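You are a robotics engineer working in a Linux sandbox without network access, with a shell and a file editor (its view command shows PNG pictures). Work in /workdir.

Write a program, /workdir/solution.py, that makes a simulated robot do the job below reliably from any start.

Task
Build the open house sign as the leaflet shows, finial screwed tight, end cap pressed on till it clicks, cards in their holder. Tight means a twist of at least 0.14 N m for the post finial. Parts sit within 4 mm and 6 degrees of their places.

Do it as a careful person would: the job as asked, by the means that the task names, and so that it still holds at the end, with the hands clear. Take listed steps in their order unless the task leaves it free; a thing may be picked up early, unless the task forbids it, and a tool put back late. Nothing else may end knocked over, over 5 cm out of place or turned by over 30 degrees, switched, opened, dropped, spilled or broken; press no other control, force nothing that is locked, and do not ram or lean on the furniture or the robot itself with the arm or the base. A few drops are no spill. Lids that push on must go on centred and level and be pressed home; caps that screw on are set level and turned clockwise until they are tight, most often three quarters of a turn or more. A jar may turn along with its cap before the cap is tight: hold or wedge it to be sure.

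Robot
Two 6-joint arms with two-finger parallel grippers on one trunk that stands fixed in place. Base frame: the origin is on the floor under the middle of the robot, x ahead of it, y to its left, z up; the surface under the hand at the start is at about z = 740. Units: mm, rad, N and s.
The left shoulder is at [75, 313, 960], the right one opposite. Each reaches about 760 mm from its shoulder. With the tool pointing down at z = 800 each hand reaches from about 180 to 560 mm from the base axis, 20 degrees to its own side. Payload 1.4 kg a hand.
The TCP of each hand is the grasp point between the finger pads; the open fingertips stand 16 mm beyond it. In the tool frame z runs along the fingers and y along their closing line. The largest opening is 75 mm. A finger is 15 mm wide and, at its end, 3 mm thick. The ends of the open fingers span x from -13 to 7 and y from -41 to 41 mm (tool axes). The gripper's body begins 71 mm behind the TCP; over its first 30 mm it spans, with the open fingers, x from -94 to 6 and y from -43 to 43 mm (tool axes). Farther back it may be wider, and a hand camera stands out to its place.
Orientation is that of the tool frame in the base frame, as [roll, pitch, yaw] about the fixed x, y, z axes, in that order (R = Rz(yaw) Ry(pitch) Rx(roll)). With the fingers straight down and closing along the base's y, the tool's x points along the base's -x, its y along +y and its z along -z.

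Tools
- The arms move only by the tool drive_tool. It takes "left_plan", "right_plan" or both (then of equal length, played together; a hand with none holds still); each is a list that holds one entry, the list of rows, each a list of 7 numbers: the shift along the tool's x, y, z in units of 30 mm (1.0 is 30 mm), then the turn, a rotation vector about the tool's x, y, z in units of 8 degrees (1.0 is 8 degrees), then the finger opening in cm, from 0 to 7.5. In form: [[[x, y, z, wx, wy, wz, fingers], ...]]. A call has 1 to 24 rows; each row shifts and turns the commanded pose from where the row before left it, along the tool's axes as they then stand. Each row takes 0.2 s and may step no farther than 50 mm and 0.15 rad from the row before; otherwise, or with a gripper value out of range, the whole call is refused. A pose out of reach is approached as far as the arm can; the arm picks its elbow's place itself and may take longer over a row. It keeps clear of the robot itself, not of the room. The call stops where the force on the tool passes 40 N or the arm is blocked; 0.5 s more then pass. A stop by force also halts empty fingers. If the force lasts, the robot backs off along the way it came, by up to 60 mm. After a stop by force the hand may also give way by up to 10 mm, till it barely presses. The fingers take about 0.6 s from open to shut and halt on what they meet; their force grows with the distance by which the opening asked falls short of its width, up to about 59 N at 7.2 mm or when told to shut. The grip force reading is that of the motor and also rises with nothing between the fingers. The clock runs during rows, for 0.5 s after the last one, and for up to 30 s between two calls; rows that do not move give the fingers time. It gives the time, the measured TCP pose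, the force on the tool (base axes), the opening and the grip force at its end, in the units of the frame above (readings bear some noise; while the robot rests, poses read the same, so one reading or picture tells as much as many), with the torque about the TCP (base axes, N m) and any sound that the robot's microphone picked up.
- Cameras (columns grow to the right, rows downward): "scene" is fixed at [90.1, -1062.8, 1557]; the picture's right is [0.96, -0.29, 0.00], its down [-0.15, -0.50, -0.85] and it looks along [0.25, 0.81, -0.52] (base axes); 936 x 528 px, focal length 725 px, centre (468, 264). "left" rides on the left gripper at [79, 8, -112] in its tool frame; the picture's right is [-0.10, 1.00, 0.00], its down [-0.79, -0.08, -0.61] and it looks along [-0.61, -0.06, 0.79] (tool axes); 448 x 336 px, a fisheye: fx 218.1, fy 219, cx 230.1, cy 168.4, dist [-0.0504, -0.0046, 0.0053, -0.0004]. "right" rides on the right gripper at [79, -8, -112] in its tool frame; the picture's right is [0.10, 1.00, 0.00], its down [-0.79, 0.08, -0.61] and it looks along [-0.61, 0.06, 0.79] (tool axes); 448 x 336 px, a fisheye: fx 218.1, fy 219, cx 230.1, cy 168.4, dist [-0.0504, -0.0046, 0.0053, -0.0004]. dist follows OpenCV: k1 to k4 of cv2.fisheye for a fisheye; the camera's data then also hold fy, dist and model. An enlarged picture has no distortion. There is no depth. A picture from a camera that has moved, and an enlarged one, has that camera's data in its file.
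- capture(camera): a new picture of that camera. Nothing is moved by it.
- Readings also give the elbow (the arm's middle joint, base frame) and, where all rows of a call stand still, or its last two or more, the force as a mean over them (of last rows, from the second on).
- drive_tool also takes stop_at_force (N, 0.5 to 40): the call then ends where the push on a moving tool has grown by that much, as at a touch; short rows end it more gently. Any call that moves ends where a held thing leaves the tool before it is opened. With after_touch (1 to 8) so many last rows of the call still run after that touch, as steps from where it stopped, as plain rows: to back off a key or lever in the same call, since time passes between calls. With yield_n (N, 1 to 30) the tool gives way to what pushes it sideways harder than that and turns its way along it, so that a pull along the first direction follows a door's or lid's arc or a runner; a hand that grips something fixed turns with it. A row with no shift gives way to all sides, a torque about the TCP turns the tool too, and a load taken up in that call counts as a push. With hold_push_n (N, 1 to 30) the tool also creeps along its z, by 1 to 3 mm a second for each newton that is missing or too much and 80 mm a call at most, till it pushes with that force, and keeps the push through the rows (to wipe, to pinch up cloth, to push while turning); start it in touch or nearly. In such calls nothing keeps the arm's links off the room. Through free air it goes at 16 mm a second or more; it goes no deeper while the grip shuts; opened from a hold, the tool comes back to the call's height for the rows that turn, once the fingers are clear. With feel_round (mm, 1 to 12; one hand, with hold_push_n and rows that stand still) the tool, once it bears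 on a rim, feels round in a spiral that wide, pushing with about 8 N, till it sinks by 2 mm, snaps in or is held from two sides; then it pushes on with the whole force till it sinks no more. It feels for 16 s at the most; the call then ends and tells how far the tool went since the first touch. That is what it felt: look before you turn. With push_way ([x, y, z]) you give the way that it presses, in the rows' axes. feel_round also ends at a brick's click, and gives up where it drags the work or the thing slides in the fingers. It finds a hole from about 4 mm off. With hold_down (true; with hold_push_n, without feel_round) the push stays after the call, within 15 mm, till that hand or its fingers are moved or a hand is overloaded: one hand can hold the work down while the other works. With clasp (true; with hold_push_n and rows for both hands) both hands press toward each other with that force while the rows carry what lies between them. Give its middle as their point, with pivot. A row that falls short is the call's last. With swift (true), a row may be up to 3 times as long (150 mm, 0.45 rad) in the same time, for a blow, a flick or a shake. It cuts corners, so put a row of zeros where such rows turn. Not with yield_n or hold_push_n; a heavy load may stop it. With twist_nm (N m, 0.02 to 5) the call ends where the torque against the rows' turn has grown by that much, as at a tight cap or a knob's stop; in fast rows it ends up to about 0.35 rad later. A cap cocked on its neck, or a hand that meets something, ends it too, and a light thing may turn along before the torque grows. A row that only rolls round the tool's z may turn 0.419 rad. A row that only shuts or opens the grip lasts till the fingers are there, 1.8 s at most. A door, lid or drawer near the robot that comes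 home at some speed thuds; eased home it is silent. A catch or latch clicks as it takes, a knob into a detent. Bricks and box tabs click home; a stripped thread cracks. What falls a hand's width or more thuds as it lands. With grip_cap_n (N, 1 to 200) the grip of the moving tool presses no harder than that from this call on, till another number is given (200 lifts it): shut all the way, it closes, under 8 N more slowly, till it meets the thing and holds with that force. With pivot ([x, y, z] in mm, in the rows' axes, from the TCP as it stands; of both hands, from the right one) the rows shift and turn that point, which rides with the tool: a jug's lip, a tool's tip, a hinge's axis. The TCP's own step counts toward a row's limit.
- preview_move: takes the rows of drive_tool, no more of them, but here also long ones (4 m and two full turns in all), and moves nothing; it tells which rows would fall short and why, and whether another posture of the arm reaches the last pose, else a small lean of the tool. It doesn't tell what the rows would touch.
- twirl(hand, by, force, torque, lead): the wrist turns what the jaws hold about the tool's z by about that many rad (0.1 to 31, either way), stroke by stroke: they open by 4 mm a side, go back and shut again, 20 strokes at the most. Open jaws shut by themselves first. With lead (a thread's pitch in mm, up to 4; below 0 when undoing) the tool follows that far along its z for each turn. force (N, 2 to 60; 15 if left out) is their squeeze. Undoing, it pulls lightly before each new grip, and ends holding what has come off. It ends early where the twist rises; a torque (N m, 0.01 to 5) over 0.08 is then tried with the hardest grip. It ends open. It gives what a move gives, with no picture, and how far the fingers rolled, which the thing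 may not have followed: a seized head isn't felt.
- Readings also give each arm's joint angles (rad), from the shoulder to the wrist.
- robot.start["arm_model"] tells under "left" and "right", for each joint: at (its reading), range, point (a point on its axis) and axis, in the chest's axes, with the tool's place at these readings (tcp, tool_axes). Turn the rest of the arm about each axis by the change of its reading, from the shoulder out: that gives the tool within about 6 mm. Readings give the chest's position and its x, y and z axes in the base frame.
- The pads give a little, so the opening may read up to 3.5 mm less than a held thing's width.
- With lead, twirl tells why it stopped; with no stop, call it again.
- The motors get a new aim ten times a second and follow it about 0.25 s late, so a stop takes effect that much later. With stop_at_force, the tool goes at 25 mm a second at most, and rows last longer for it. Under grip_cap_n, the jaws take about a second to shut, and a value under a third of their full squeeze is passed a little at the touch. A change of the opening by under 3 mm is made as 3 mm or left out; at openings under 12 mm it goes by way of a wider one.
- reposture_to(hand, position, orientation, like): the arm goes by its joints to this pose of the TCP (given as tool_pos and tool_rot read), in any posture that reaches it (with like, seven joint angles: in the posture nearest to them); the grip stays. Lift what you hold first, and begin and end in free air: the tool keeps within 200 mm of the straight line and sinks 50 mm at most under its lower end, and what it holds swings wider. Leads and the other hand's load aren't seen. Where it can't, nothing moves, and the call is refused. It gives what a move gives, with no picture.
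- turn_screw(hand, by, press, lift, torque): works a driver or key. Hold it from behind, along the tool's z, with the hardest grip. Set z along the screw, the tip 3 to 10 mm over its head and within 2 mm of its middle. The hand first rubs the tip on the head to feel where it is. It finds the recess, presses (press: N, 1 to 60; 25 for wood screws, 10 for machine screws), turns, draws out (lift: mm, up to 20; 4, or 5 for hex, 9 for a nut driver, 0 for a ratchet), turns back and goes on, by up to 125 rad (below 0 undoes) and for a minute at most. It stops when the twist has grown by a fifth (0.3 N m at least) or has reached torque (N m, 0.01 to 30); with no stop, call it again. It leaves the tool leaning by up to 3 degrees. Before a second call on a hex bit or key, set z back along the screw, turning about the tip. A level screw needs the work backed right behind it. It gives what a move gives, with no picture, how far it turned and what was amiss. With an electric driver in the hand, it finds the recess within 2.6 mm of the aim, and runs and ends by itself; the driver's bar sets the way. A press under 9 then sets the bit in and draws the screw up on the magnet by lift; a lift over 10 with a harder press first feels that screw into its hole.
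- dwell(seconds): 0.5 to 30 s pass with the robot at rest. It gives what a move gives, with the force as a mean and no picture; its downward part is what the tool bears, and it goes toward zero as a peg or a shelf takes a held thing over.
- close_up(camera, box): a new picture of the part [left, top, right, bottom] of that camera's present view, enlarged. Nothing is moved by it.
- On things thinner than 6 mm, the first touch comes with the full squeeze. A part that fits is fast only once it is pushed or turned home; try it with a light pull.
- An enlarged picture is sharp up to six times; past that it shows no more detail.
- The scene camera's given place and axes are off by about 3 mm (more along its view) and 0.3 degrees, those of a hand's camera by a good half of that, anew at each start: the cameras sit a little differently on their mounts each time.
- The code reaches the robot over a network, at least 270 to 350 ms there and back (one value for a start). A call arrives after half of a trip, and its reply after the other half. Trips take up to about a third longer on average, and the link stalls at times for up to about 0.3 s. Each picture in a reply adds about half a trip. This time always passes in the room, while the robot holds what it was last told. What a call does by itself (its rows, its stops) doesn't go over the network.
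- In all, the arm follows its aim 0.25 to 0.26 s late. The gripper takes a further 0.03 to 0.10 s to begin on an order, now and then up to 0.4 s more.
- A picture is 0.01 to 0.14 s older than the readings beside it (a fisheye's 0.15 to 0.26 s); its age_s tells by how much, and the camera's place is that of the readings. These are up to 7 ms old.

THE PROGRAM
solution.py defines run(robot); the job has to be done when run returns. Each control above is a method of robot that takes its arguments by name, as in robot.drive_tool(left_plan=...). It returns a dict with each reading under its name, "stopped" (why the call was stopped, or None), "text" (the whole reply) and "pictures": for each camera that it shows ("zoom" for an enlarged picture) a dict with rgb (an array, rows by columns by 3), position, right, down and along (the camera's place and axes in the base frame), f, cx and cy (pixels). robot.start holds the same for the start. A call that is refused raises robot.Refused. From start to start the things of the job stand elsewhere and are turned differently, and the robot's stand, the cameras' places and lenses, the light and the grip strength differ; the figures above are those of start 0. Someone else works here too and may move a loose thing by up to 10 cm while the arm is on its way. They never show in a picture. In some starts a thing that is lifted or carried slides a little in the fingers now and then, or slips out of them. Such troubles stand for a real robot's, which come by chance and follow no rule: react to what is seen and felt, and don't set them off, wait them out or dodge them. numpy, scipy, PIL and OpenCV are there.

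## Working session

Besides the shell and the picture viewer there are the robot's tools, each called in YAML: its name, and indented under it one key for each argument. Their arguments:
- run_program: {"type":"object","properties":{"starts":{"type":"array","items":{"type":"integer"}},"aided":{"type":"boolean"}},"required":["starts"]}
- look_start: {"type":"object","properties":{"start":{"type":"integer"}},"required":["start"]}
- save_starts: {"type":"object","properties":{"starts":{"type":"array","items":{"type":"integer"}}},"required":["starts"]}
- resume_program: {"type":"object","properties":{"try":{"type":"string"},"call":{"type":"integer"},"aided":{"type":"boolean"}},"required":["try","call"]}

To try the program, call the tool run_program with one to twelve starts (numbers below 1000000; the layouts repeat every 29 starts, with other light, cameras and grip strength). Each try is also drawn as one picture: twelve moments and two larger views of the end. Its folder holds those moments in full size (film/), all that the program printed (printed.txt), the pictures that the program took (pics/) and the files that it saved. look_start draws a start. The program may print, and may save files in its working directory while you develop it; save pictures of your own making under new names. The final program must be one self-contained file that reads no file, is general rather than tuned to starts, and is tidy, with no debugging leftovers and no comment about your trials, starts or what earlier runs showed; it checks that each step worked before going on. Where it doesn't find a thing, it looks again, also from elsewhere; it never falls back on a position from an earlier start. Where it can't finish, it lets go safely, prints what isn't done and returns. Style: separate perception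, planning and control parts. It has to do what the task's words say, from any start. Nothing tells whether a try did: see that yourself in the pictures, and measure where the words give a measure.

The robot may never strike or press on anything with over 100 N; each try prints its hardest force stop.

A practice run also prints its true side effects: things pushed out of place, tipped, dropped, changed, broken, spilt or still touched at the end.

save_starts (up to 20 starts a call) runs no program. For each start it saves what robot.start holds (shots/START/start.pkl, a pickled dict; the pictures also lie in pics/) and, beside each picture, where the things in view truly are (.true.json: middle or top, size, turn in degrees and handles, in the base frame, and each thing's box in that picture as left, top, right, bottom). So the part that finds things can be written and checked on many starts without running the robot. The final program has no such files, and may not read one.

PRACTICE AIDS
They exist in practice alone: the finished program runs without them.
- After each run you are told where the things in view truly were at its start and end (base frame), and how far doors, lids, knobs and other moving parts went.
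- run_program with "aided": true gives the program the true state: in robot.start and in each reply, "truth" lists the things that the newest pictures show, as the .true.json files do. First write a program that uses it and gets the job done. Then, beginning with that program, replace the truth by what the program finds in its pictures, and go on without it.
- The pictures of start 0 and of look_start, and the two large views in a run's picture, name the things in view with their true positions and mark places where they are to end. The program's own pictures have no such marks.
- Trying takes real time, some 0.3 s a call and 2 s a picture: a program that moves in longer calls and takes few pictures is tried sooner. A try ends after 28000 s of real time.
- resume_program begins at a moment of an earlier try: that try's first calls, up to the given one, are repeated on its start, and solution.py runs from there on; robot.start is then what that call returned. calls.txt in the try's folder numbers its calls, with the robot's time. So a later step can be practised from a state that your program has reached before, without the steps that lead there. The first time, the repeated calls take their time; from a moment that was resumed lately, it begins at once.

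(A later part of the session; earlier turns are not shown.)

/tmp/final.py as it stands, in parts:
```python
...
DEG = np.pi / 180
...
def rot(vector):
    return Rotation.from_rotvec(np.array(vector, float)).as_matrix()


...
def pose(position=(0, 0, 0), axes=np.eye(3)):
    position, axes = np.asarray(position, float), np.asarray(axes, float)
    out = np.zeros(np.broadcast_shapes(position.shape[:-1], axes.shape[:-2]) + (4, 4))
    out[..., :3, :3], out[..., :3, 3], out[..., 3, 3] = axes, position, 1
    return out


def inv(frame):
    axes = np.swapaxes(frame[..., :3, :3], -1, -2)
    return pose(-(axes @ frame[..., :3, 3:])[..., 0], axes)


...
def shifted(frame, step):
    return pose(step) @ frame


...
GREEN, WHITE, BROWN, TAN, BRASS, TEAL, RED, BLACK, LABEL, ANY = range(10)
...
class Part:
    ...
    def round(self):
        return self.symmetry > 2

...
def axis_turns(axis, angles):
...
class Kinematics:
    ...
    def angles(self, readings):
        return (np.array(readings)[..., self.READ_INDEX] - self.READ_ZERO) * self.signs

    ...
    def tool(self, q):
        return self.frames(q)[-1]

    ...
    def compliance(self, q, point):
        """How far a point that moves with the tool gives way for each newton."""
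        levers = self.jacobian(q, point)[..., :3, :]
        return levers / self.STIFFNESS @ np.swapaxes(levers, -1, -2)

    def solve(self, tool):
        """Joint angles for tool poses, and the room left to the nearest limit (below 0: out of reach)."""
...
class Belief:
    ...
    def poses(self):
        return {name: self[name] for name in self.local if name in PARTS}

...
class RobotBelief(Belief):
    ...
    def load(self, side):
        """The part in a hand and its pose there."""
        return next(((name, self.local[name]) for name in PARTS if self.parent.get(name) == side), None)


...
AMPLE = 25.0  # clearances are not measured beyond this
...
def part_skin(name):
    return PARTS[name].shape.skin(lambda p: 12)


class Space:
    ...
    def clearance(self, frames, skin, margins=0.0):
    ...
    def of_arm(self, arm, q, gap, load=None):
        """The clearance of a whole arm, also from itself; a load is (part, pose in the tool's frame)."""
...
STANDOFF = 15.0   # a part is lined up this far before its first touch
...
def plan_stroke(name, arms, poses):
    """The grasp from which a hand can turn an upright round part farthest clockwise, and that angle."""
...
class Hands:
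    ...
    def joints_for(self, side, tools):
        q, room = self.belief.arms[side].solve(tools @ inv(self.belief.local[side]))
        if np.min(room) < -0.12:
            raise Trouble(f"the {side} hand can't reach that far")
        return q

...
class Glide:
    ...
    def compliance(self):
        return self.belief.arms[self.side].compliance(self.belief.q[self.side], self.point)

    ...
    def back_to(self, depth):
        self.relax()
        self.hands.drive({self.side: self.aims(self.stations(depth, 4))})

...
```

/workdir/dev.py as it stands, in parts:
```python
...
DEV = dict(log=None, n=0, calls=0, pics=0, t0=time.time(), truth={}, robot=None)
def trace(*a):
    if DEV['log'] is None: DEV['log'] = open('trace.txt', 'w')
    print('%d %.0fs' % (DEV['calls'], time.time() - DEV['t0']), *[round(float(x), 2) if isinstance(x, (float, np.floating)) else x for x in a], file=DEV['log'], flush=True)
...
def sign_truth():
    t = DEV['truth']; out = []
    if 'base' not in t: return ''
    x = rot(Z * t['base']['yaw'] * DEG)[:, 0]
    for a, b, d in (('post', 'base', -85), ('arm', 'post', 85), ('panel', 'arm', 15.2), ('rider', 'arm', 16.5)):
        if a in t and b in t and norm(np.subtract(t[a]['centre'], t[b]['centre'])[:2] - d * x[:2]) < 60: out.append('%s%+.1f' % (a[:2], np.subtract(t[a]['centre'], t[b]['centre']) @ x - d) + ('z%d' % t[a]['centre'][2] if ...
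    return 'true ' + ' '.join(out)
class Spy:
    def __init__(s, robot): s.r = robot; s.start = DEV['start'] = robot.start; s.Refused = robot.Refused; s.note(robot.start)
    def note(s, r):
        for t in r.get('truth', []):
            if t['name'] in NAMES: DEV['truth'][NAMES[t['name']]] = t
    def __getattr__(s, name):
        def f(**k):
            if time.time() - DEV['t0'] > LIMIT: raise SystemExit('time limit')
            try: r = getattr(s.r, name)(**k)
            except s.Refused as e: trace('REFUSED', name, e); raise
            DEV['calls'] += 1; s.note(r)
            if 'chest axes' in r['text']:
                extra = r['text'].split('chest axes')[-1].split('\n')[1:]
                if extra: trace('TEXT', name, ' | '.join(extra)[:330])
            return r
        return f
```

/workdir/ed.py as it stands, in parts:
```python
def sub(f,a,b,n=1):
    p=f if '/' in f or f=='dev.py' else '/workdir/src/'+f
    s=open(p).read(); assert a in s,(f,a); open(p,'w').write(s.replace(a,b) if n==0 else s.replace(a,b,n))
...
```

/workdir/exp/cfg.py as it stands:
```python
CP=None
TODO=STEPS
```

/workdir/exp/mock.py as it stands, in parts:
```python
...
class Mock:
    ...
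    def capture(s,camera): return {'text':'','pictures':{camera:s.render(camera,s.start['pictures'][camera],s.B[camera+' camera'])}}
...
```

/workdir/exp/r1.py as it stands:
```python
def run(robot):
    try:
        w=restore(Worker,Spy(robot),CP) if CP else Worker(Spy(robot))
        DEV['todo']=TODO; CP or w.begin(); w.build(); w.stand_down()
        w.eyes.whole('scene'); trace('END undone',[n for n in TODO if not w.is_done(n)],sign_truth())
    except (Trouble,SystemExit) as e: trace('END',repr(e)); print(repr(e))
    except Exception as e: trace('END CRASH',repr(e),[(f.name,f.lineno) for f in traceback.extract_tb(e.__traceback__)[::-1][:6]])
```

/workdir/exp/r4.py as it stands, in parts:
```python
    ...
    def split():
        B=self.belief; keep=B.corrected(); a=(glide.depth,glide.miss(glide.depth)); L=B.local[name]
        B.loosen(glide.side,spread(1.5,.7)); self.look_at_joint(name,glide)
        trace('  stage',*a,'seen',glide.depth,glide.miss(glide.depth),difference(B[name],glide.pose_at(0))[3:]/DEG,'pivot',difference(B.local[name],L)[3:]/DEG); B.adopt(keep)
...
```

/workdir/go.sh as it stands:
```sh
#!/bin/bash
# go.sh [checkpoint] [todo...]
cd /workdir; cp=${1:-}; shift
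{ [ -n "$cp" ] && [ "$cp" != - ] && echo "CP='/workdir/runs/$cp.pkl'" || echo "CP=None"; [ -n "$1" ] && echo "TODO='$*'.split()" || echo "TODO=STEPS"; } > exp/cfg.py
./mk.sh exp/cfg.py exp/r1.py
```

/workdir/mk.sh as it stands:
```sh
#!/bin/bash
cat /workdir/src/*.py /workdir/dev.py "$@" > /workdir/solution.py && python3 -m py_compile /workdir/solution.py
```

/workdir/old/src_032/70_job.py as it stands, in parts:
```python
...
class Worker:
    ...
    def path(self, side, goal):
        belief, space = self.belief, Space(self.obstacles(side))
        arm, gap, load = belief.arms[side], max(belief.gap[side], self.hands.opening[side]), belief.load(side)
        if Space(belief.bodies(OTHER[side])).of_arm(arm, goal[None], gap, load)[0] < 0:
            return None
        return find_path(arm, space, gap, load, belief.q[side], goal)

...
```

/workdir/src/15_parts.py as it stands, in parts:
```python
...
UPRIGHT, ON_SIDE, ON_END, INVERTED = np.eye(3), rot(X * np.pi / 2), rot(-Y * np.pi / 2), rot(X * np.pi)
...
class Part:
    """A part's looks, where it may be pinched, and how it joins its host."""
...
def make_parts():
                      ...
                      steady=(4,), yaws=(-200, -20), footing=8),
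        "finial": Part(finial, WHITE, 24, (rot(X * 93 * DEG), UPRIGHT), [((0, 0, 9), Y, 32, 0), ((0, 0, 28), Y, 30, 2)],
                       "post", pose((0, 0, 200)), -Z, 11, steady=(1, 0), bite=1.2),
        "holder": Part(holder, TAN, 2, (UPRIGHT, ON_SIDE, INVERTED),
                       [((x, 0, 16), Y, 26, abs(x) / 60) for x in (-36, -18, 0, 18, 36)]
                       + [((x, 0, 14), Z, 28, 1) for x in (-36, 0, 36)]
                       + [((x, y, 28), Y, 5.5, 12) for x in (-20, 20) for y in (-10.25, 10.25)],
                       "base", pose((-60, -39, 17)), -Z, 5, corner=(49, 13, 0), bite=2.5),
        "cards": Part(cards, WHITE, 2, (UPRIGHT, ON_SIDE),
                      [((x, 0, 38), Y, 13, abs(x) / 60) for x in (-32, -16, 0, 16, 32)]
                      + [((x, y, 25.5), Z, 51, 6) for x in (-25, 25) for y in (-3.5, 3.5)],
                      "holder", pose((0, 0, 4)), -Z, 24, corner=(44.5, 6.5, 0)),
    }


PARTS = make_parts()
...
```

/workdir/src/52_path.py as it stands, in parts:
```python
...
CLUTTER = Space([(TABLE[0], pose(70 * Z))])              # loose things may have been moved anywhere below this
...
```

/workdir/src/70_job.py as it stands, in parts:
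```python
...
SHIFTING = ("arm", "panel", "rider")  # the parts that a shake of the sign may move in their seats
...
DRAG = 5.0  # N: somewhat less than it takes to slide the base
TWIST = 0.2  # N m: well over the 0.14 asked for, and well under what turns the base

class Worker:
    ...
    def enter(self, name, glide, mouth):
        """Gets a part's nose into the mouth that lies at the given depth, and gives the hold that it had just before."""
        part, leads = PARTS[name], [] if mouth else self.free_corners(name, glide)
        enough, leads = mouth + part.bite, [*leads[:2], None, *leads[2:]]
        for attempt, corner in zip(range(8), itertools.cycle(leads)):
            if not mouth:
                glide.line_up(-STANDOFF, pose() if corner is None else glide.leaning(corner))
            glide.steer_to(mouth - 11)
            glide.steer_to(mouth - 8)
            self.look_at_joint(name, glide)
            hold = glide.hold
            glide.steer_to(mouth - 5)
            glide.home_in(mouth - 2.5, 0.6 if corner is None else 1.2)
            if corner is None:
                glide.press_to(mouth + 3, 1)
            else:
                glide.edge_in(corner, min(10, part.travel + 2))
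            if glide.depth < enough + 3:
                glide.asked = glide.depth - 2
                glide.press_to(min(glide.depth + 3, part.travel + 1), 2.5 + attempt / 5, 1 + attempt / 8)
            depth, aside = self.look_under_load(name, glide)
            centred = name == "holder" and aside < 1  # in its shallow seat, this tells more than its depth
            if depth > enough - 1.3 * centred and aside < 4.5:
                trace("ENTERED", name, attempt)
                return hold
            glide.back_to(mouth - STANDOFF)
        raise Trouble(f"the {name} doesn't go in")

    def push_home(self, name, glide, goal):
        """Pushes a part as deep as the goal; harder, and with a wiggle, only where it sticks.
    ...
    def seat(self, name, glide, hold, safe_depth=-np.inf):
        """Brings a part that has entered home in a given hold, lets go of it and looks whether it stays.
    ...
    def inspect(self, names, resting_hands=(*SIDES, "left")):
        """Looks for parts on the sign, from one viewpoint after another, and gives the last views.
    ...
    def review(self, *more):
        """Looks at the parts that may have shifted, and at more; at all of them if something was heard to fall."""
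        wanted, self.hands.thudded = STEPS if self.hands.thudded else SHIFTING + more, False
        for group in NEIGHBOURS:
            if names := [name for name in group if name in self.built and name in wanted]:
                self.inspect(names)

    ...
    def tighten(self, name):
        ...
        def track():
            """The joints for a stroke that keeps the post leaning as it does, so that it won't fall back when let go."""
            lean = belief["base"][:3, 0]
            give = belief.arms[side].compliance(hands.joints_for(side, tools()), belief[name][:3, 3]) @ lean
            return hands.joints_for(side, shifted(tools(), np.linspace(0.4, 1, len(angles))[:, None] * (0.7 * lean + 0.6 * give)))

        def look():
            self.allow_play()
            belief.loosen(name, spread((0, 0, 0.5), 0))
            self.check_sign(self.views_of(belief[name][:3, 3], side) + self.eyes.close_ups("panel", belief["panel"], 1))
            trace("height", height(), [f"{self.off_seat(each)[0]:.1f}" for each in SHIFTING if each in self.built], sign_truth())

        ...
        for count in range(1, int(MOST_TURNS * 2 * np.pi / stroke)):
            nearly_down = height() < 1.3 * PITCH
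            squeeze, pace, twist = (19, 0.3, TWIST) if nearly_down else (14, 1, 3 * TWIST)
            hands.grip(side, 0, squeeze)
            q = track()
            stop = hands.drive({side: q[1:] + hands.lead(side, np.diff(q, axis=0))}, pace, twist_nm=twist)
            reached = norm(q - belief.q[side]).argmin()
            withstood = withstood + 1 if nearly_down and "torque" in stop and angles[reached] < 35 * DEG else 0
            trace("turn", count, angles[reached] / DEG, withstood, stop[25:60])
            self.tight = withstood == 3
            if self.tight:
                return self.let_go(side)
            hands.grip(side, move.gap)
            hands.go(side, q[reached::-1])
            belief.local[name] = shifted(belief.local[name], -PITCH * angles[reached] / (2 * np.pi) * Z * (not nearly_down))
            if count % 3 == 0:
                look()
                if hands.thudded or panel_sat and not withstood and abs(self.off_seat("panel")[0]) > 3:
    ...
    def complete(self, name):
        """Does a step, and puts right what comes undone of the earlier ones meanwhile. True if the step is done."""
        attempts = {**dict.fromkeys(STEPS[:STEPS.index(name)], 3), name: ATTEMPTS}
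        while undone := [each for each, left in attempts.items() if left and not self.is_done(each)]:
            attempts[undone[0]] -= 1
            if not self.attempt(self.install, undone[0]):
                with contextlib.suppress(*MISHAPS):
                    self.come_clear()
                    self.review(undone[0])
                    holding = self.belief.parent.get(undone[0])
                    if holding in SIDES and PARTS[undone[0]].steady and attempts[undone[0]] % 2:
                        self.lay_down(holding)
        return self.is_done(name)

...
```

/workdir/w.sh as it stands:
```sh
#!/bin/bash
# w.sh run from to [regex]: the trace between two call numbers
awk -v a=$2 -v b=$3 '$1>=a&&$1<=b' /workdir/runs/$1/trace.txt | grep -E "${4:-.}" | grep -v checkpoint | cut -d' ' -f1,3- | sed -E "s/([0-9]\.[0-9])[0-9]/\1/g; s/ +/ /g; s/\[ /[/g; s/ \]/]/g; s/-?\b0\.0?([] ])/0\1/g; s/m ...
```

View /workdir/v/a.png

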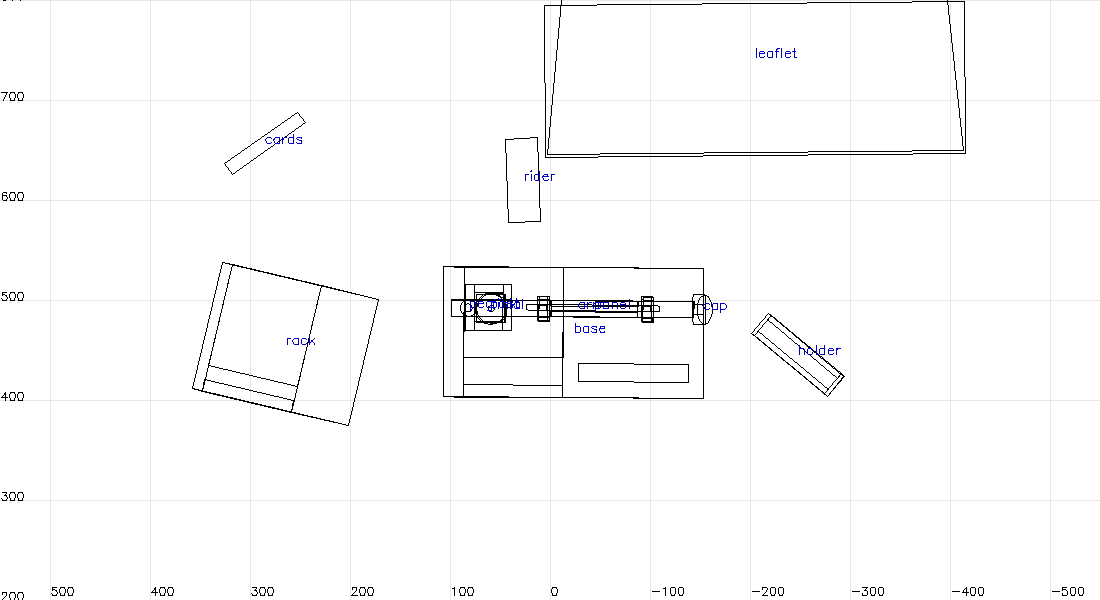

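```bash
cd /workdir && cat src/52_path.py src/50_space.py; ./w.sh 055_start209 935 1010 | cut -c1-200 | head -70
```

```text
# ======================================================================================
# Planning: paths and viewpoints
# ======================================================================================

MIRRORS = {"left": np.ones(6), "right": np.array([-1, 1, 1, 1, -1, -1])}
PARKED = {side: mirror * (0.35, -0.35, -0.1, 1.35, 0, 0) for side, mirror in MIRRORS.items()}
LOOKOUTS = {side: mirror * [(-0.15, 0.6, -0.35, 1.5, 0.55, 1.65), (-1.0, 0.55, -0.4, 1.2, 0.55, 1.9),
                            (-0.7, -0.05, 0.2, 1.35, 0.2, -0.6)] for side, mirror in MIRRORS.items()}
JOINT_LEVERS = np.array([450, 450, 380, 250, 190, 110])  # about how far the hand goes for a radian of each joint
CLUTTER = Space([(TABLE[0], pose(70 * Z))])              # loose things may have been moved anywhere below this


def joint_line(start, end, step):
    return np.linspace(start, end, int(norm((end - start) * JOINT_LEVERS) / step) + 2)


def escapes(arm, q, random):
    """Postures that lie on straight ways up and back from a given one."""
    tool = arm.tool(q)
    ways = unit(random.uniform(0.2, 1, (24, 2)) @ [Z, -tool[:3, 2]] + random.normal(0, (1, 1, 0.2), (24, 3)))
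    found, room = arm.solve(shifted(tool, np.vstack([step * ways for step in (25, 60, 120, 200)])))
    return found[room > 0.03]


def cheapest_chain(nodes, free):
    """The shortest chain from the first posture to the second whose links are all free, or None."""
    spans = norm((nodes[:, None] - nodes) * JOINT_LEVERS)
    lengths, tried = np.full(spans.shape, np.inf), np.eye(len(nodes), dtype=bool)
    is_sound = functools.cache(lambda a, b: free(joint_line(nodes[a], nodes[b], 8)).all())
    for end in (1, 0) * 4:
        reached = np.isfinite(dijkstra(lengths, indices=end))
        outer = np.flatnonzero(~reached)
        inner = np.where(reached & ~tried, spans, np.inf)[outer].argmin(1)
        outer, inner = (each[~tried[outer, inner]] for each in (outer, inner))
        tried[outer, inner] = tried[inner, outer] = True
        for share in (0.5, 0.1, 0.25, 0.75, 0.04, 0.9, 0.17, 0.37, 0.62):
            keep = free(nodes[inner] + share * (nodes[outer] - nodes[inner]))
            outer, inner = outer[keep], inner[keep]
        lengths[outer, inner] = lengths[inner, outer] = spans[outer, inner] + 20
        while (before := dijkstra(lengths, indices=1, return_predecessors=True)[1])[0] >= 0:
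            chain = [0]
            while chain[-1] != 1 and is_sound(chain[-1], before[chain[-1]]):
                chain.append(before[chain[-1]])
            if chain[-1] == 1:
                return list(nodes[cut_short(chain, is_sound)[1:]])
            lengths[chain[-1], before[chain[-1]]] = lengths[before[chain[-1]], chain[-1]] = np.inf
    return None


def cut_short(chain, is_sound):
    far = max((k for k in range(1, len(chain)) if is_sound(chain[0], chain[k])), default=0)
    return chain[:1] + (cut_short(chain[far:], is_sound) if far else [])


def find_path(arm, space, gap, load, start, goal, rounds=3):
    """Joint waypoints that keep well clear of everything, except close to both ends; None if there are none.

    A load is not swung out wide of the ground between the ends, so that it stays over the table. Each
    round of the search takes less care than the one before.
    """
    def clearances(q):
        return np.stack([each.of_arm(arm, q, gap, load) for each in (space, CLUTTER)], 1)

    def free(q, care):
        places = arm.tool(q)[:, :3, 3]
        away = norm(places[:, None] - end_places)
        needed = np.minimum((end_clearances - (5 - 4 * care, 6) + care * away[..., None] * (0.1, 0.2)).min(1), (5 + 9 * care, 0))
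        wide = (places - np.clip(places, np.minimum(end_places.min(0), 380), end_places.max(0)))[:, :2]
        return (clearances(q) >= needed).all(1) & (care * norm(wide) * bool(load) < 60)

    ends, random = np.array([start, goal]), np.random.default_rng(0)
    end_clearances, end_places = clearances(ends), arm.tool(ends)[:, :3, 3]
    if free(joint_line(start, goal, 8), 1).all():
        return [goal]
    for count, care in ((120, 1), (200, 0.6), (400, 0.2))[:rounds]:
        shares = np.clip(random.uniform(-0.4, 1.4, (count, 1)), 0, 1)
        scales = random.choice((0.08, 0.2, 0.5), (count, 1))
        nodes = start + shares * (goal - start) + scales * random.normal((0, -0.9, -0.4, 0, 0, 0), 0.7, (count, 6))
        nodes = np.vstack([np.clip(nodes, arm.low + 0.05, arm.high - 0.05), *(escapes(arm, end, random) for end in ends)])
        if chain := cheapest_chain(np.vstack([ends, nodes[free(nodes, care)]]), functools.partial(free, care=care)):
            return chain
    return None


def gazes(mount, eyes, targets, rolls):
    """Tool poses that put a hand's camera at eyes and show targets in the half of its picture free of fingers."""
    ahead = unit(np.asarray(targets, float) - eyes)
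    sideways = unit(np.cross(ahead, -X - Z))
    axes = np.stack([np.cross(sideways, ahead), sideways, ahead], -1) @ axis_turns(2, rolls) @ rot(Y * 14 * DEG)
    return pose(eyes, axes) @ pose(-mount[:3, 3])


def is_hidden(spot, eyes, things):
    far = cast([(shape, shifted(frame, -spot)) for shape, frame in things], unit(eyes - spot).reshape(-1, 3))[0]
    return far.reshape(eyes.shape[:-1]) < norm(eyes - spot)


def viewpoints(belief, side, spots, hiding, keep_off, liking, reach=(170, 330)):
    """Joint angles, best first, from which a hand's camera sees spots.

    hiding may hide the spots, keep_off must not be touched, liking rates unit directions toward the camera.
    """
    arm, random, centre = belief.arms[side], np.random.default_rng(1), spots.mean(0)
    ways = unit(random.normal(size=(6000, 3)))
    distances = reach[0] + (reach[1] - reach[0]) * random.exponential(0.6, len(ways))
    eyes = centre + ways * distances[:, None]
    q, room = arm.solve(gazes(belief.local[f"{side} camera"], eyes, centre, random.uniform(-2.2, 2.2, len(ways))))
    q, ways, distances, eyes = (values[room > 0.08] for values in (q, ways, distances, eyes))
    seen = np.mean([~is_hidden(spot, eyes, hiding) for spot in spots], 0)
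    merit = 4 * seen + liking(ways) - distances / 220 - norm((q - belief.q[side]) * JOINT_LEVERS) / 2500
    q = q[np.argsort(-merit)[:300]]
    return q[(Space(keep_off).of_arm(arm, q, WIDEST) >= AMPLE - 3) & (CLUTTER.of_arm(arm, q, WIDEST) > 0)]


# ======================================================================================
# Planning: free space
# ======================================================================================

AMPLE = 25.0  # clearances are not measured beyond this


def make_hand_skin():
    """Points on the hand, how each moves with the opening, and how far each is from the fingertips."""
    def from_tip(points):
        return norm(points - FINGERTIP * Z)

    skins = [(shape.skin(lambda p: min(3 + 0.17 * from_tip(p), 13 if p[2] > -72 else 40)), side)
             for side, shape in [*FINGERS.items(), (0, PALM), (0, CAMERA_BOOM)]]
    points = np.vstack([skin for skin, _ in skins])
    return points, np.vstack([np.tile(side * Y / 2, (len(skin), 1)) for skin, side in skins]), from_tip(points)


HAND_SKIN, HAND_SLIDE, HAND_LEVERS = make_hand_skin()
LIMB_SKINS = {link: shape.skin(lambda p: 55) for link, shape in LIMBS.items()}
LIMB_SKINS[1] = LIMB_SKINS[1][LIMB_SKINS[1][:, 2] > 150]
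SLENDER_SKINS = {part.shape: part.shape.skin(lambda p: 16) for part in PARTS.values() if part.host}


@functools.cache
def part_skin(name):
    return PARTS[name].shape.skin(lambda p: 12)


class Space:
    """Things to keep clear of, as (shape, pose). Clearances are given for whole stacks of poses."""

    def __init__(self, things):
        self.things = [(shape, inv(frame).astype(np.float32)) for shape, frame in things]
        self.slender = [(SLENDER_SKINS[shape], frame) for shape, frame in things if shape in SLENDER_SKINS]

    def clearance(self, frames, skin, margins=0.0):
        least, margins = np.full(len(frames), AMPLE), np.broadcast_to(margins, len(skin))
        middle = (skin.min(0) + skin.max(0)) / 2
        radius = (norm(skin - middle) + margins).max()
        frames, skin = frames.astype(np.float32), skin.astype(np.float32)
        for shape, back in self.things:
            local = back @ frames
            outside = np.abs(apply(local, [middle])[:, 0] - shape.middle) - (shape.high - shape.middle)
            near = np.flatnonzero((norm(np.maximum(outside, 0)) < radius + least) & (least > -AMPLE))
            if len(near):
                points = local[near, :3, :3] @ skin.T + local[near, :3, 3:]
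                outside = np.maximum(points - shape.high[:, None], shape.low[:, None] - points).max(1)
                which, point = np.nonzero(outside - margins < least[near, None])
                if len(which):
                    np.minimum.at(least, near[which], shape.distance(points[which, :, point]) - margins[point])
        return least

    def of_bulk(self, frames, shape, margin):
        """The clearance of a bulky body from those things that might pass between the points of its skin."""
        body, backs = Space([(shape, pose())]), inv(frames)
        return [body.clearance(backs @ frame, skin, margin) for skin, frame in self.slender]

    def of_hand(self, tools, gap, sway=0.04):
        """The clearance of a hand that may be turned by an angle about its fingertips."""
        return np.min([self.clearance(tools, HAND_SKIN + gap * HAND_SLIDE, sway * HAND_LEVERS),
                       *self.of_bulk(tools, PALM, 100 * sway), *self.of_bulk(tools, CAMERA_BOOM, 140 * sway)], 0)

    def of_limbs(self, frames):
        return np.min([*(self.clearance(frames[link], skin, 8.0) for link, skin in LIMB_SKINS.items()),
                       *self.of_bulk(frames[2], LIMBS[2], 8.0), *self.of_bulk(frames[3], LIMBS[3], 8.0)], 0)

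    def of_arm(self, arm, q, gap, load=None):
        """The clearance of a whole arm, also from itself; a load is (part, pose in the tool's frame)."""
        frames = arm.frames(q)
        found, outermost = [self.of_limbs(frames), self.of_hand(frames[-1], gap)], HAND_SKIN[HAND_SKIN[:, 0] > 60]
        if load:
            carried = apply(load[1], part_skin(load[0]))
            found, outermost = found + [self.clearance(frames[-1], carried)], np.vstack([outermost, carried])
        found += [Space([(LIMBS[k], pose())]).clearance(inv(frames[k]) @ frames[-1], outermost) for k in (1, 2)]
        return np.min(found, 0)


936 #297 base++++++++ n267 f57 w38 1.7mm 0.5deg
936 #298 cards n217 f71 w53 1.7mm 0.2deg
936 MOVE cards take right 9.3 0.9 
939 #299 base++++++++ n253 f56 w38 1.4mm 0.1deg
939 #300 cards n245 f88 w50 1.4mm 0.2deg
940 steer -30.0 [-3.9 1.6 -2.8] [0 0.5 -0.6]
941 steer -30.0 [-0.8 0.4 -3.3] [0.1 0.5 -0.1]
942 steer -16 [-1.3 -0.3 -0.2] [0 0.5 -0.2]
943 steer -6 [-0.4 -0.8 -0.6] [0 0.6 -0.2]
945 #301 base++++++++ n262 f42 w23 1.7mm 0.2deg
945 #302 cards n265 f85 w50 1.4mm 0.4deg
946 steer 0 [-0.2 0.5 0.3] [0 0.4 0]
947 gap 12.6 13
951 #303 base++++++++ n375 f64 w44 3.2mm 0.3deg
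951 #304 cards n354 f88 w82 0.7mm 0.4deg
951 held [-0.3 0.1 -0.3 0.2 -0.1 0]
951 MOVE cards place right 7.7 inf 
956 #305 base++++++++ n807 f58 w48 1.2mm 0.3deg
956 #306 cards n344 f87 w80 0.2mm 0.2deg
956 seen -11.0 [-1.2 1.1 0] [0.6 0 -0.8]
958 steer -11.0 [-2.6 0 -1.5] [-0.1 0.4 0]
959 steer -8.0 [-1.0 -0.6 -0.3] [0 0.3 -0.2]
963 #307 base++++++++ n933 f62 w56 2.0mm 0.3deg
963 #308 cards n351 f80 w68
963 seen -8.2 [-1.4 1.0 0] [0 0.3 0]
964 steer -5.0 [-0.2 1.3 0.5] [0 0.3 0]
965 steer -2.5 [0.2 0.4 0.4] [0 0.4 -0.1]
966 edge [44.5 -6.5 0] -> 2.6 [-9.3 -9.2 0]
967 press 5.6 2.5 1.0 -> 7.2 [-11.9 -3.7 0] [-0.4 2.6 -0.9] [-4.4 -2.6 1.8]
971 #309 base++++++++ n690 f60 w54 1.9mm 0.6deg
971 #310 cards n345 f86 w78 0.3mm 0.4deg
971 seen 6.7 [-14.1 -2.9 0] [-0.9 3.5 -0.7]
975 steer -11.0 [-0.1 0.4 -1.2] [0 0.7 0]
976 steer -8.0 [0 0.6 -0.4] [0.1 0.6 0]
980 #311 base++++++++ n879 f61 w56 1.7mm 0.4deg
980 #312 cards n341 f83 w65 0.1mm 0.1deg
980 seen -7.0 [1.5 -0.8 0] [0.5 0.5 -0.3]
981 steer -5.0 [0.3 -0.6 -0.5] [0.2 0.7 -0.1]
982 steer -2.5 [-0.1 0.3 0.3] [0.2 0.5 0]
983 edge [-44.5 -6.5 0] -> 6.0 [-9.8 -4.3 0]
```

```bash
cd /workdir && cat > /tmp/e.py <<'E'
import sys; sys.path.insert(0,'/workdir')
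from ed import *
sub('src/52_path.py','''        return np.stack([each.of_arm(arm, q, gap, load) for each in (space, CLUTTER)], 1)
''','''        of_load = space.clearance(arm.tool(q) @ load[1], part_skin(load[0])) if load else np.full(len(q), AMPLE)
        return np.stack([space.of_arm(arm, q, gap, load), of_load, CLUTTER.of_arm(arm, q, gap, load)], 1)
''')
sub('src/52_path.py','''        needed = np.minimum((end_clearances - (5 - 4 * care, 6) + care * away[..., None] * (0.1, 0.2)).min(1), (5 + 9 * care, 0))
''','''        near_ends = end_clearances - (5 - 4 * care, 13 - 12 * care, 6) + care * away[..., None] * (0.1, 0.1, 0.2)
        needed = np.minimum(near_ends.min(1), (5 + 9 * care, 5 + 14 * care, 0))
''')
sub('src/70_job.py','''            glide.back_to(mouth - STANDOFF)
        raise''','''            glide.back_to(mouth - STANDOFF)
            if part.host == "holder":  # which is easily pushed from its seat
                self.inspect([part.host], (None, glide.side))
        raise''')
sub('src/70_job.py','''self.review(undone[0])''','''self.review(undone[0], PARTS[undone[0]].host)''')
sub('src/15_parts.py','''Part(cards, WHITE, 2, (UPRIGHT, ON_SIDE),''','''Part(cards, WHITE, 2, (UPRIGHT, ON_SIDE, ON_END),''')
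E
python3 /tmp/e.py; cat ed.py; cat src/38_eyes.py | sed -n 95,255p
```

```text
def sub(f,a,b,n=1):
    p=f if '/' in f or f=='dev.py' else '/workdir/src/'+f
    s=open(p).read(); assert a in s,(f,a); open(p,'w').write(s.replace(a,b) if n==0 else s.replace(a,b,n))
def cut(f,a,b,new):
    p=f if '/' in f or f=='dev.py' else '/workdir/src/'+f
    s=open(p).read(); i=s.index(a); j=s.index(b,i+1) if b else len(s); open(p,'w').write(s[:i]+new+s[j:])
            self.belief.adopt(sighting.belief)
        return bool(stayed)

    def near_pinch(self, name, at, views, slips):
        """The best sighting of a held part near a pose in the hand; slips are (mm, degrees) between the pads."""
        trial, back = self.belief.corrected(), adjoint(inv(at))
        trial.local[name] = at
        doubts = [spread((mm, min(mm / 3, 1), mm), np.minimum(degrees * np.array([0.3, 1, 0.3]), (3, 90, 3))) for mm, degrees in slips]
        return self.best_fit(views, [name], [back @ doubt @ back.T for doubt in doubts], trial)

    def search_hand(self, name, views):
        """The best sighting of a held part that may have slid and turned far between the pads."""
        trial, side, body, guesses = self.belief.corrected(), self.belief.parent[name], Space([(PARTS[name].shape, pose())]), []
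        pads = corners((-8, -0.4 * trial.gap[side], -12), (4, 0.4 * trial.gap[side], 12))
        for x, z, degrees in itertools.product(range(-28, 29, 14), range(-28, 29, 14), range(-90, 91, 15)):
            at = trial.local[name] = shifted(turned(self.belief.local[name], degrees * DEG * Y, (0, 0, 0)), np.array([x, 0, z]))
            if body.clearance(inv(at)[None], pads)[0] < 4 and body.of_hand(inv(at)[None], trial.gap[side] + 6)[0] > -6:
                guesses.append((paint_share(trial, views, name) - np.hypot(x, z) / 200 - abs(degrees) / 400, at))
        best = Sighting(trial)
        for _, at in sorted(guesses, key=lambda guess: -guess[0])[:24]:
            best = max(best, self.near_pinch(name, at, views, [(6, 7)]), key=lambda each: each.merit)
            if best.merit > self.RECOGNISED:
                break
        return best

    def close_ups(self, name, at, count=2):
        """Enlarged views of a part at a pose, from the cameras that see it best."""
        shape, skin = PARTS[name].shape, apply(at, part_skin(name))
        middle = apply(at, shape.middle)
        merits = {camera: self.in_sight(camera, skin, name) - norm(self.belief[f"{camera} camera"][:3, 3] - middle) / 5000
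                  for camera in self.lenses}
        return [view for camera in sorted(merits, key=merits.get)[-count:] if merits[camera] > 0.1
                for view in self.close(camera, middle, shape.radius + 25)]

    def try_guess(self, name, guess, views, raised):
        """The best sighting of a part near a guessed pose, which may be the wrong way round."""
        def sighting_near(at, angle):
            trial, at = self.belief.corrected(), turned(at, angle * Z, apply(at, part.shape.middle))
            trial.put(name, at, on_table(at, 3 + part.shape.radius / 25, min(400 / part.shape.radius, 12), tilt, part.shape.middle))
            for other in contents:
                trial.put(other, RACK_SLOTS[other], spread((1, 0.5, 0.2), (2, 0.2, 0.5)), name)
            return fit(trial, views, [name, *contents])

        part, on_axis = PARTS[name], abs(guess[2, 2]) > 0.99
        contents = [other for other in RACK_SLOTS if name == "rack" and other not in self.belief.slots]
        views = views if name == "leaflet" else self.close_ups(name, guess)
        count = 1 if on_axis and (part.symmetry > 1 or part.footing) else 8 if part.round else 2
        tilt = 14 if raised else 2 if part.footing or (part.round and not on_axis) else 0.02 if name == "base" else 0.2
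        best = max((sighting_near(guess, 2 * np.pi * k / count) for k in range(count)), key=lambda each: each.merit)
        if count == 2 and 0.25 < best.merit < 0.68:
            best = max(best, sighting_near(best.belief[name], np.pi), key=lambda each: each.merit)
        if name in MARKS and best.merit > self.SEEN:
            best = self.right_way_round(name, best.belief, views)
        if part.host and best.merit:
            best.painted = paint_share(best.belief, views, name)
        trace_fit(best.belief, best, views, [name])
        return best

    def try_slot(self, name):
        """The best sighting of a part in its slot of the rack. It may stick cocked, or the rack be the other way round."""
        slot, best, views = RACK_SLOTS[name], Sighting(self.belief), {}
        for turn, degrees in ((0, 0), (0, -7), (0, 7), (0, -14), (0, 14), (np.pi, 0)):
            trial, rack = self.belief.corrected(), self.belief["rack"] @ pose(axes=rot(turn * Z))
            if turn:
                trial.put("rack", rack, on_table(rack, 2, 1))
            if turn not in views:
                views[turn] = self.close_ups(name, rack @ slot)
            at = turned(slot, degrees * DEG * Y, apply(slot, np.sign(degrees) * PARTS[name].shape.high[0] * X))
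            trial.put(name, at, spread((1.5, 0.5, 2), (3, 3, 0.7)) if degrees else spread((1, 0.5, 0.5), (2, 0.5, 0.5)), "rack")
            sighting = fit(fit(trial, views[turn], ["rack", name]).belief, views[turn], [name])
            sighting.painted = paint_share(sighting.belief, views[turn], name)
            trace_fit(trial, sighting, views[turn], [name])
            if sighting.merit > best.merit + 0.04:
                best = sighting
            if best.merit > self.WELL_SEEN:
                break
        return best

    def right_way_round(self, name, belief, views):
        """The best sighting among poses with the same outline.

        A part that is new hasn't been turned over, and one that hasn't fallen is likely to have the same side up.
        """
        options, at = [], belief[name]
        for twin in twins_of(name):
            up = (at @ twin)[2, :3]
            if name in self.belief.slots or up @ at[2, :3] > 0.9:
                trial = belief.corrected()
                trial.put(name, at @ twin, on_table(at @ twin, 1.5, 0.7, 1, PARTS[name].shape.middle))
                sighting = fit(trial, views, [name])
                bonus = 0.25 * mark_evidence(sighting.belief, views, name) + 0.03 * alike(twin, pose(), 1, 1)
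                if name in self.belief.local:
                    bonus += 0.07 * (up @ self.belief[name][2, :3] > 0.9) + 0.05 * alike(at @ twin, self.belief[name], 150, 60)
                options.append((sighting.found + bonus, sighting))
        trace("twins", name, [f"{100 * each.found:.0f}{100 * (score - each.found):+.0f}" for score, each in options])
        return max(options, key=lambda option: option[0])[1]

    def is_misread(self, name, views):
        """Whether a part's marks show it to be another way round than believed; the belief is then put right."""
        belief = self.belief
        if not MARKS.get(name) or name in belief.parent.values():
            return False
        evidence = mark_evidence(belief, views, name)
        if max(mark_evidence(belief, views, name, twin) for twin in twins_of(name)) < evidence + 0.5 + 0.6 * self.proof[name]:
            self.proof[name] = max(self.proof[name], evidence)
            return False
        other = self.right_way_round(name, belief, views)
        if is_same_place(name, other.belief[name], belief[name], 15, 20) or other.found < fit(belief, views, [name]).found - 0.05:
            return False
        other.belief.hang(name, belief.parent[name] if belief.parent[name] in SIDES else None)
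        belief.adopt(other.belief)
        self.proof[name] = 0.0
        return True

    def guesses(self, name, scan, raised):
        """The poses at which a scan suggests that a part be tried."""
        belief, part = self.belief, PARTS[name]
        rests = part.rests if name in belief.slots else part.rests[:1]
        rated = sorted((guess for rest in rests for guess in scan.guesses(name, rest, raised, 4)), key=lambda guess: -guess[0])
        guesses = [at for merit, at in rated[:6] if merit > max(0.12, 0.6 * rated[0][0])]
        if raised:
            supports = Space([(PARTS[other].shape, belief[other]) for other in ("base", "rack") if other in belief.local])
            guesses = [at for at in guesses if supports.clearance(at[None], part_skin(name))[0] < 3]
            return guesses + (list(belief[part.host] @ cocked_poses(name)) if belief.hangs_on(part.host, "base") else [])
        return guesses

    def find(self, name, overviews, missed=False, surely=False):
        """Looks for a part where it last was, then wherever whole pictures suggest. True if it is found.

        One that is missed may also lie on the base or the rack, lean against them, or be cocked in its seat.
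        """
        belief, part = self.belief, PARTS[name]
        least, best = self.WELL_SEEN if surely else self.RECOGNISED if part.host else self.SEEN, Sighting(belief)
        if name in belief.local:
            best = self.best_fit(overviews + self.close_ups(name, belief[name]), [name], [on_table(belief[name], 1, 1)])
        if name in RACK_SLOTS and "rack" in belief.local and best.merit <= self.WELL_SEEN:
            best = max(best, self.try_slot(name), key=lambda each: each.merit)
        for raised in (0, 14) if missed and part.host and name in belief.slots else (0,):
            if best.merit > (self.WELL_SEEN if missed else least):
                break
            scan = Scan(belief, overviews, {other: at for other, at in belief.poses().items() if not belief.hangs_on(other, name)})
            for count, guess in enumerate(self.guesses(name, scan, raised), 1):
                best = max(best, self.try_guess(name, guess, overviews, raised), key=lambda each: each.merit)
                if best.merit > self.WELL_SEEN and (name not in belief.slots or count >= len(part.rests)):
                    break
            trace("FIND", name, raised, best.merit, name in best.belief.local and off_truth(name, best.belief[name]))
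        if best.merit > least:
            belief.adopt(best.belief)
            self.proof[name] = 0.0
            for other in RACK_SLOTS:
                if belief.hangs_on(other, "rack"):
                    belief.hang(other, None)
        return best.merit > least


def on_table(frame, mm, degrees, tilt=0.0, pivot=(0, 0, 0)):
    """The doubt of a pose that may slide on the table and turn about one of its points."""
    lever = adjoint(pose(pivot))
    return lever @ in_own_axes(frame, spread((mm, mm, tilt / 3), (tilt, tilt, degrees))) @ lever.T
```

```bash
cd /workdir && grep -h "finial lined" runs/055_start203/trace.txt runs/055_start207/trace.txt runs/055_start201/trace.txt; cat > exp/t10.py <<'E'
import sys,time; sys.path.insert(0,'/workdir/exp')
from cp import *
os.chdir('/tmp')
for run in sys.argv[1:]:
    c=[int(l.split()[0]) for l in open(f'/workdir/runs/{run}/trace.txt') if 'checkpoint finial place' in l][0]
    w=load(run,c); B=w.belief; name='finial'; part=PARTS[name]
    for arms in ({'left':B.arms['left']},{'right':B.arms['right']}):
        move,stroke=plan_stroke(name,arms,B.poses())
        if not stroke: print(run,arms.keys(),'none'); continue
        side=move.side; angles=np.linspace(0,stroke,3)
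        turns=(inv(B[part.host]@part.seat)@move.part)[:3,:3]@axis_turns(2,-angles)
        tools=B[part.host]@part.seat@pose(6*Z,turns)@move.grasp.tools[0]
        q=B.arms[side].solve(tools)[0]; R=B['base'][:3,:3]
        print(run,side,move.cost,stroke/DEG,move.grasp.tools[0][2])
        for T,qq in zip(tools,q): print('  z',T[:3,2]@R,'y',T[:3,1]@R,'give',B.arms[side].compliance(qq,B[name][:3,3])@R[:,0]@R,qq)
E
python3 build.py 2>/dev/null; ./go.sh - >/dev/null; python3 exp/t10.py 055_start203 055_start207 055_start201 055_start210
```

```text
552 1309s checkpoint finial lined up
527 1474s checkpoint finial lined up
656 1835s checkpoint finial lined up
055_start203 left 4.311368289640008 100.0 [-0.94 -0.   -0.34  9.  ]
  z [-0.33  0.88 -0.33] y [-0.94 -0.35  0.01] give [2.71 0.51 0.18] [-0.75  0.42  0.17  0.11  0.99 -0.71]
  z [ 0.46  0.82 -0.35] y [-0.87  0.49  0.01] give [ 2.17 -0.53  0.92] [-0.49  0.2   0.56 -0.39 -0.04 -0.1 ]
  z [ 0.92  0.17 -0.35] y [-0.18  0.98  0.01] give [ 1.07 -0.55  0.75] [-0.24  0.45  0.11  0.21 -1.04  0.57]
055_start203 right 5.472508257960593 80.0 [-0.94  0.   -0.34  9.  ]
  z [-0.82  0.47 -0.33] y [-0.49 -0.87  0.  ] give [ 1.41  0.71 -1.09] [ 0.55  0.45  0.22 -0.31  0.49 -0.1 ]
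  z [-0.33  0.88 -0.33] y [-0.94 -0.35  0.01] give [ 2.56  0.51 -1.11] [ 0.78  0.44  0.24 -0.3  -0.37  0.24]
  z [ 0.31  0.89 -0.34] y [-0.94  0.34  0.01] give [ 2.77 -0.19 -0.03] [ 0.92  0.77 -0.44  0.55 -1.08  0.92]
055_start207 left 4.268291394064246 110.0 [-0.87 -0.   -0.5   9.  ]
  z [-0.31  0.81 -0.5 ] y [-0.94 -0.35  0.01] give [2.94 0.45 0.11] [-0.8   0.6  -0.26  0.62  0.89 -0.89]
  z [ 0.49  0.71 -0.5 ] y [-0.82  0.57  0.01] give [ 2.32 -0.34  1.17] [-0.58  0.3   0.27 -0.07 -0.04 -0.02]
  z [ 0.86  0.01 -0.51] y [-0.01  1.   -0.  ] give [ 1.41 -0.17  0.99] [-0.37  0.62 -0.3   0.67 -0.96  0.87]
055_start207 right 5.323356437857083 80.0 [-0.94 -0.   -0.34  9.  ]
  z [-0.82  0.46 -0.34] y [-0.49 -0.87  0.  ] give [ 1.38  0.71 -0.95] [ 0.45  0.4   0.29 -0.26  0.6  -0.27]
  z [-0.33  0.88 -0.34] y [-0.94 -0.35  0.01] give [ 2.51  0.44 -1.05] [ 0.68  0.35  0.37 -0.32 -0.27  0.08]
  z [ 0.31  0.89 -0.34] y [-0.94  0.33  0.01] give [ 2.79 -0.32 -0.12] [ 0.84  0.62 -0.15  0.35 -1.02  0.68]
055_start201 left 4.441134395224159 110.0 [-1. -0. -0.  9.]
  z [-0.5   0.86  0.  ] y [-0.86 -0.5   0.01] give [2.25 0.52 0.33] [-0.97  0.97 -0.36 -0.56  1.25 -0.02]
  z [ 0.42  0.91 -0.01] y [-0.91  0.42  0.01] give [ 2.32 -0.94  0.47] [-0.72  0.66  0.24 -0.88  0.04  0.  ]
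  z [ 0.98  0.18 -0.01] y [-0.18  0.98 -0.  ] give [ 0.85 -0.64  0.12] [-0.46  0.95 -0.3  -0.63 -1.18  0.01]
055_start201 right 5.436671115735699 80.0 [-0.94  0.   -0.34  9.  ]
  z [-0.82  0.47 -0.34] y [-0.5  -0.87  0.01] give [ 1.32  0.63 -1.03] [ 0.26  0.25  0.5  -0.37  0.51 -0.23]
  z [-0.33  0.88 -0.34] y [-0.94 -0.35  0.01] give [ 2.49  0.4  -1.11] [ 0.52  0.22  0.53 -0.39 -0.38  0.13]
  z [ 0.31  0.88 -0.35] y [-0.94  0.34  0.01] give [ 2.72 -0.3  -0.03] [ 0.67  0.52 -0.03  0.4  -1.1   0.82]
055_start210 left 4.285693963461504 110.0 [-0.87 -0.   -0.5   9.  ]
  z [-0.44  0.75 -0.5 ] y [-0.87 -0.5   0.01] give [ 2.7   0.71 -0.07] [-0.64  0.5  -0.08  0.65  0.92 -0.78]
  z [ 0.36  0.78 -0.51] y [-0.91  0.42  0.  ] give [ 2.36 -0.26  0.84] [-0.4   0.22  0.4  -0.   -0.03  0.1 ]
  z [ 0.85  0.15 -0.51] y [-0.18  0.98 -0.  ] give [ 1.47 -0.42  0.89] [-0.18  0.54 -0.16  0.75 -0.94  1.02]
055_start210 right 6.088528113896578 70.0 [-0.98 -0.   -0.17  9.  ]
  z [-0.85  0.49 -0.17] y [-0.5  -0.87  0.01] give [ 1.2   0.92 -0.97] [ 0.65  0.53  0.26 -0.67  0.41 -0.07]
  z [-0.42  0.89 -0.18] y [-0.91 -0.42  0.01] give [ 2.3   0.85 -1.04] [ 0.87  0.53  0.24 -0.63 -0.4   0.08]
  z [ 0.17  0.97 -0.18] y [-0.99  0.17  0.01] give [ 2.71  0.09 -0.28] [ 1.    0.76 -0.25 -0.08 -1.11  0.44]
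```

```bash
cd /workdir && cat > /tmp/e.py <<'E'
import sys; sys.path.insert(0,'/workdir')
from ed import *
sub('src/70_job.py','''            lean = belief["base"][:3, 0]
            give = belief.arms[side].compliance(hands.joints_for(side, tools()), belief[name][:3, 3]) @ lean
            return hands.joints_for(side, shifted(tools(), np.linspace(0.4, 1, len(angles))[:, None] * (0.7 * lean + 0.6 * give)))
''','''            give = belief.arms[side].compliance(hands.joints_for(side, tools()), belief[name][:3, 3]) @ belief["base"][:3, 0]
            return hands.joints_for(side, shifted(tools(), np.geomspace(0.35, LEAN, len(angles))[:, None] * give))
''')
sub('src/70_job.py','''TWIST = 0.2 ''','''LEAN = 2.2  # N: well under what tips the sign when it acts on the finial
TWIST = 0.2 ''')
sub('src/70_job.py','''            trace("turn", count, angles[reached] / DEG, withstood, stop[25:60])
''','''            trace("turn", count, angles[reached] / DEG, withstood, stop[25:60], lean_truth(self, side, count))
''')
sub('src/70_job.py','''for each in SHIFTING if each in self.built], sign_truth())''','''for each in SHIFTING if each in self.built], sign_truth(), lean_truth(self, None, 0))''')
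sub('dev.py','''class Spy:''','''def lean_truth(w, side, count):
    t = DEV['truth']
    if 'finial' not in t or count > 12: return ''
    if side: w.hands.robot.capture(camera=side)
    R = rot(Z * t['base']['yaw'] * DEG)
    return 'LEAN %s %s' % (np.round(np.subtract(t['finial']['centre'], t['base']['centre']) @ R - (-85, 25, 200), 1), t['post']['centre'][2]) + (sign_truth()[4:] if side else '')
class Spy:''')
E
python3 /tmp/e.py; cat go.sh mocks.sh; cat final.py | head -40; rm -rf runs/055_*/pics runs/055_*/film runs/055_*/f*.jpg; PARTS="" timeout 550 ./mocks.sh 6 13; W=330 ./ms.sh mock6; W=330 ./ms.sh mock13
```

```text
#!/bin/bash
# go.sh [checkpoint] [todo...]
cd /workdir; cp=${1:-}; shift
{ [ -n "$cp" ] && [ "$cp" != - ] && echo "CP='/workdir/runs/$cp.pkl'" || echo "CP=None"; [ -n "$1" ] && echo "TODO='$*'.split()" || echo "TODO=STEPS"; } > exp/cfg.py
./mk.sh exp/cfg.py exp/r1.py
#!/bin/bash
# mocks.sh layouts...   (uses a private copy of the build)
cd /workdir; mkdir -p /tmp/mk; { cat src/*.py dev.py; echo "CP=None;TODO=STEPS;ATTEMPTS=${AT:-2}"; cat exp/r1.py; } > /tmp/mk/solution.py
printf '%s\n' "$@" | OMP_NUM_THREADS=1 OPENBLAS_NUM_THREADS=1 SOL=/tmp/mk xargs -P2 -I{} sh -c "python3 exp/mock.py {} $PARTS > /tmp/mk/{}.log 2>&1"
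"""Builds the final solution.py from src/, without the development lines."""
import glob,re,ast,sys
s=''.join(open(f).read().rstrip('\n')+'\n\n\n' for f in sorted(glob.glob('/workdir/src/*.py'))).rstrip('\n')+'\n'
s=''.join(l for l in s.splitlines(True) if not re.search(r'^\s*(trace|trace_fit|checkpoint)\(|: trace\(|DEV\.',l))
ast.parse(s)
assert not re.search(r'trace|checkpoint|truth|DEV',s)
open(sys.argv[1] if len(sys.argv)>1 else '/workdir/solution.py','w').write(s)
print(len(s.splitlines()),'lines; longest',max(map(len,s.splitlines())))
mock6 182s 9 fingers shut to 12 mm on the holder|END undone [] true |
mock13 213s 9 END undone [] true |
```

```bash
cd /workdir && ./go.sh - && cp -r src old/src_056
```

```text
(no output)
```

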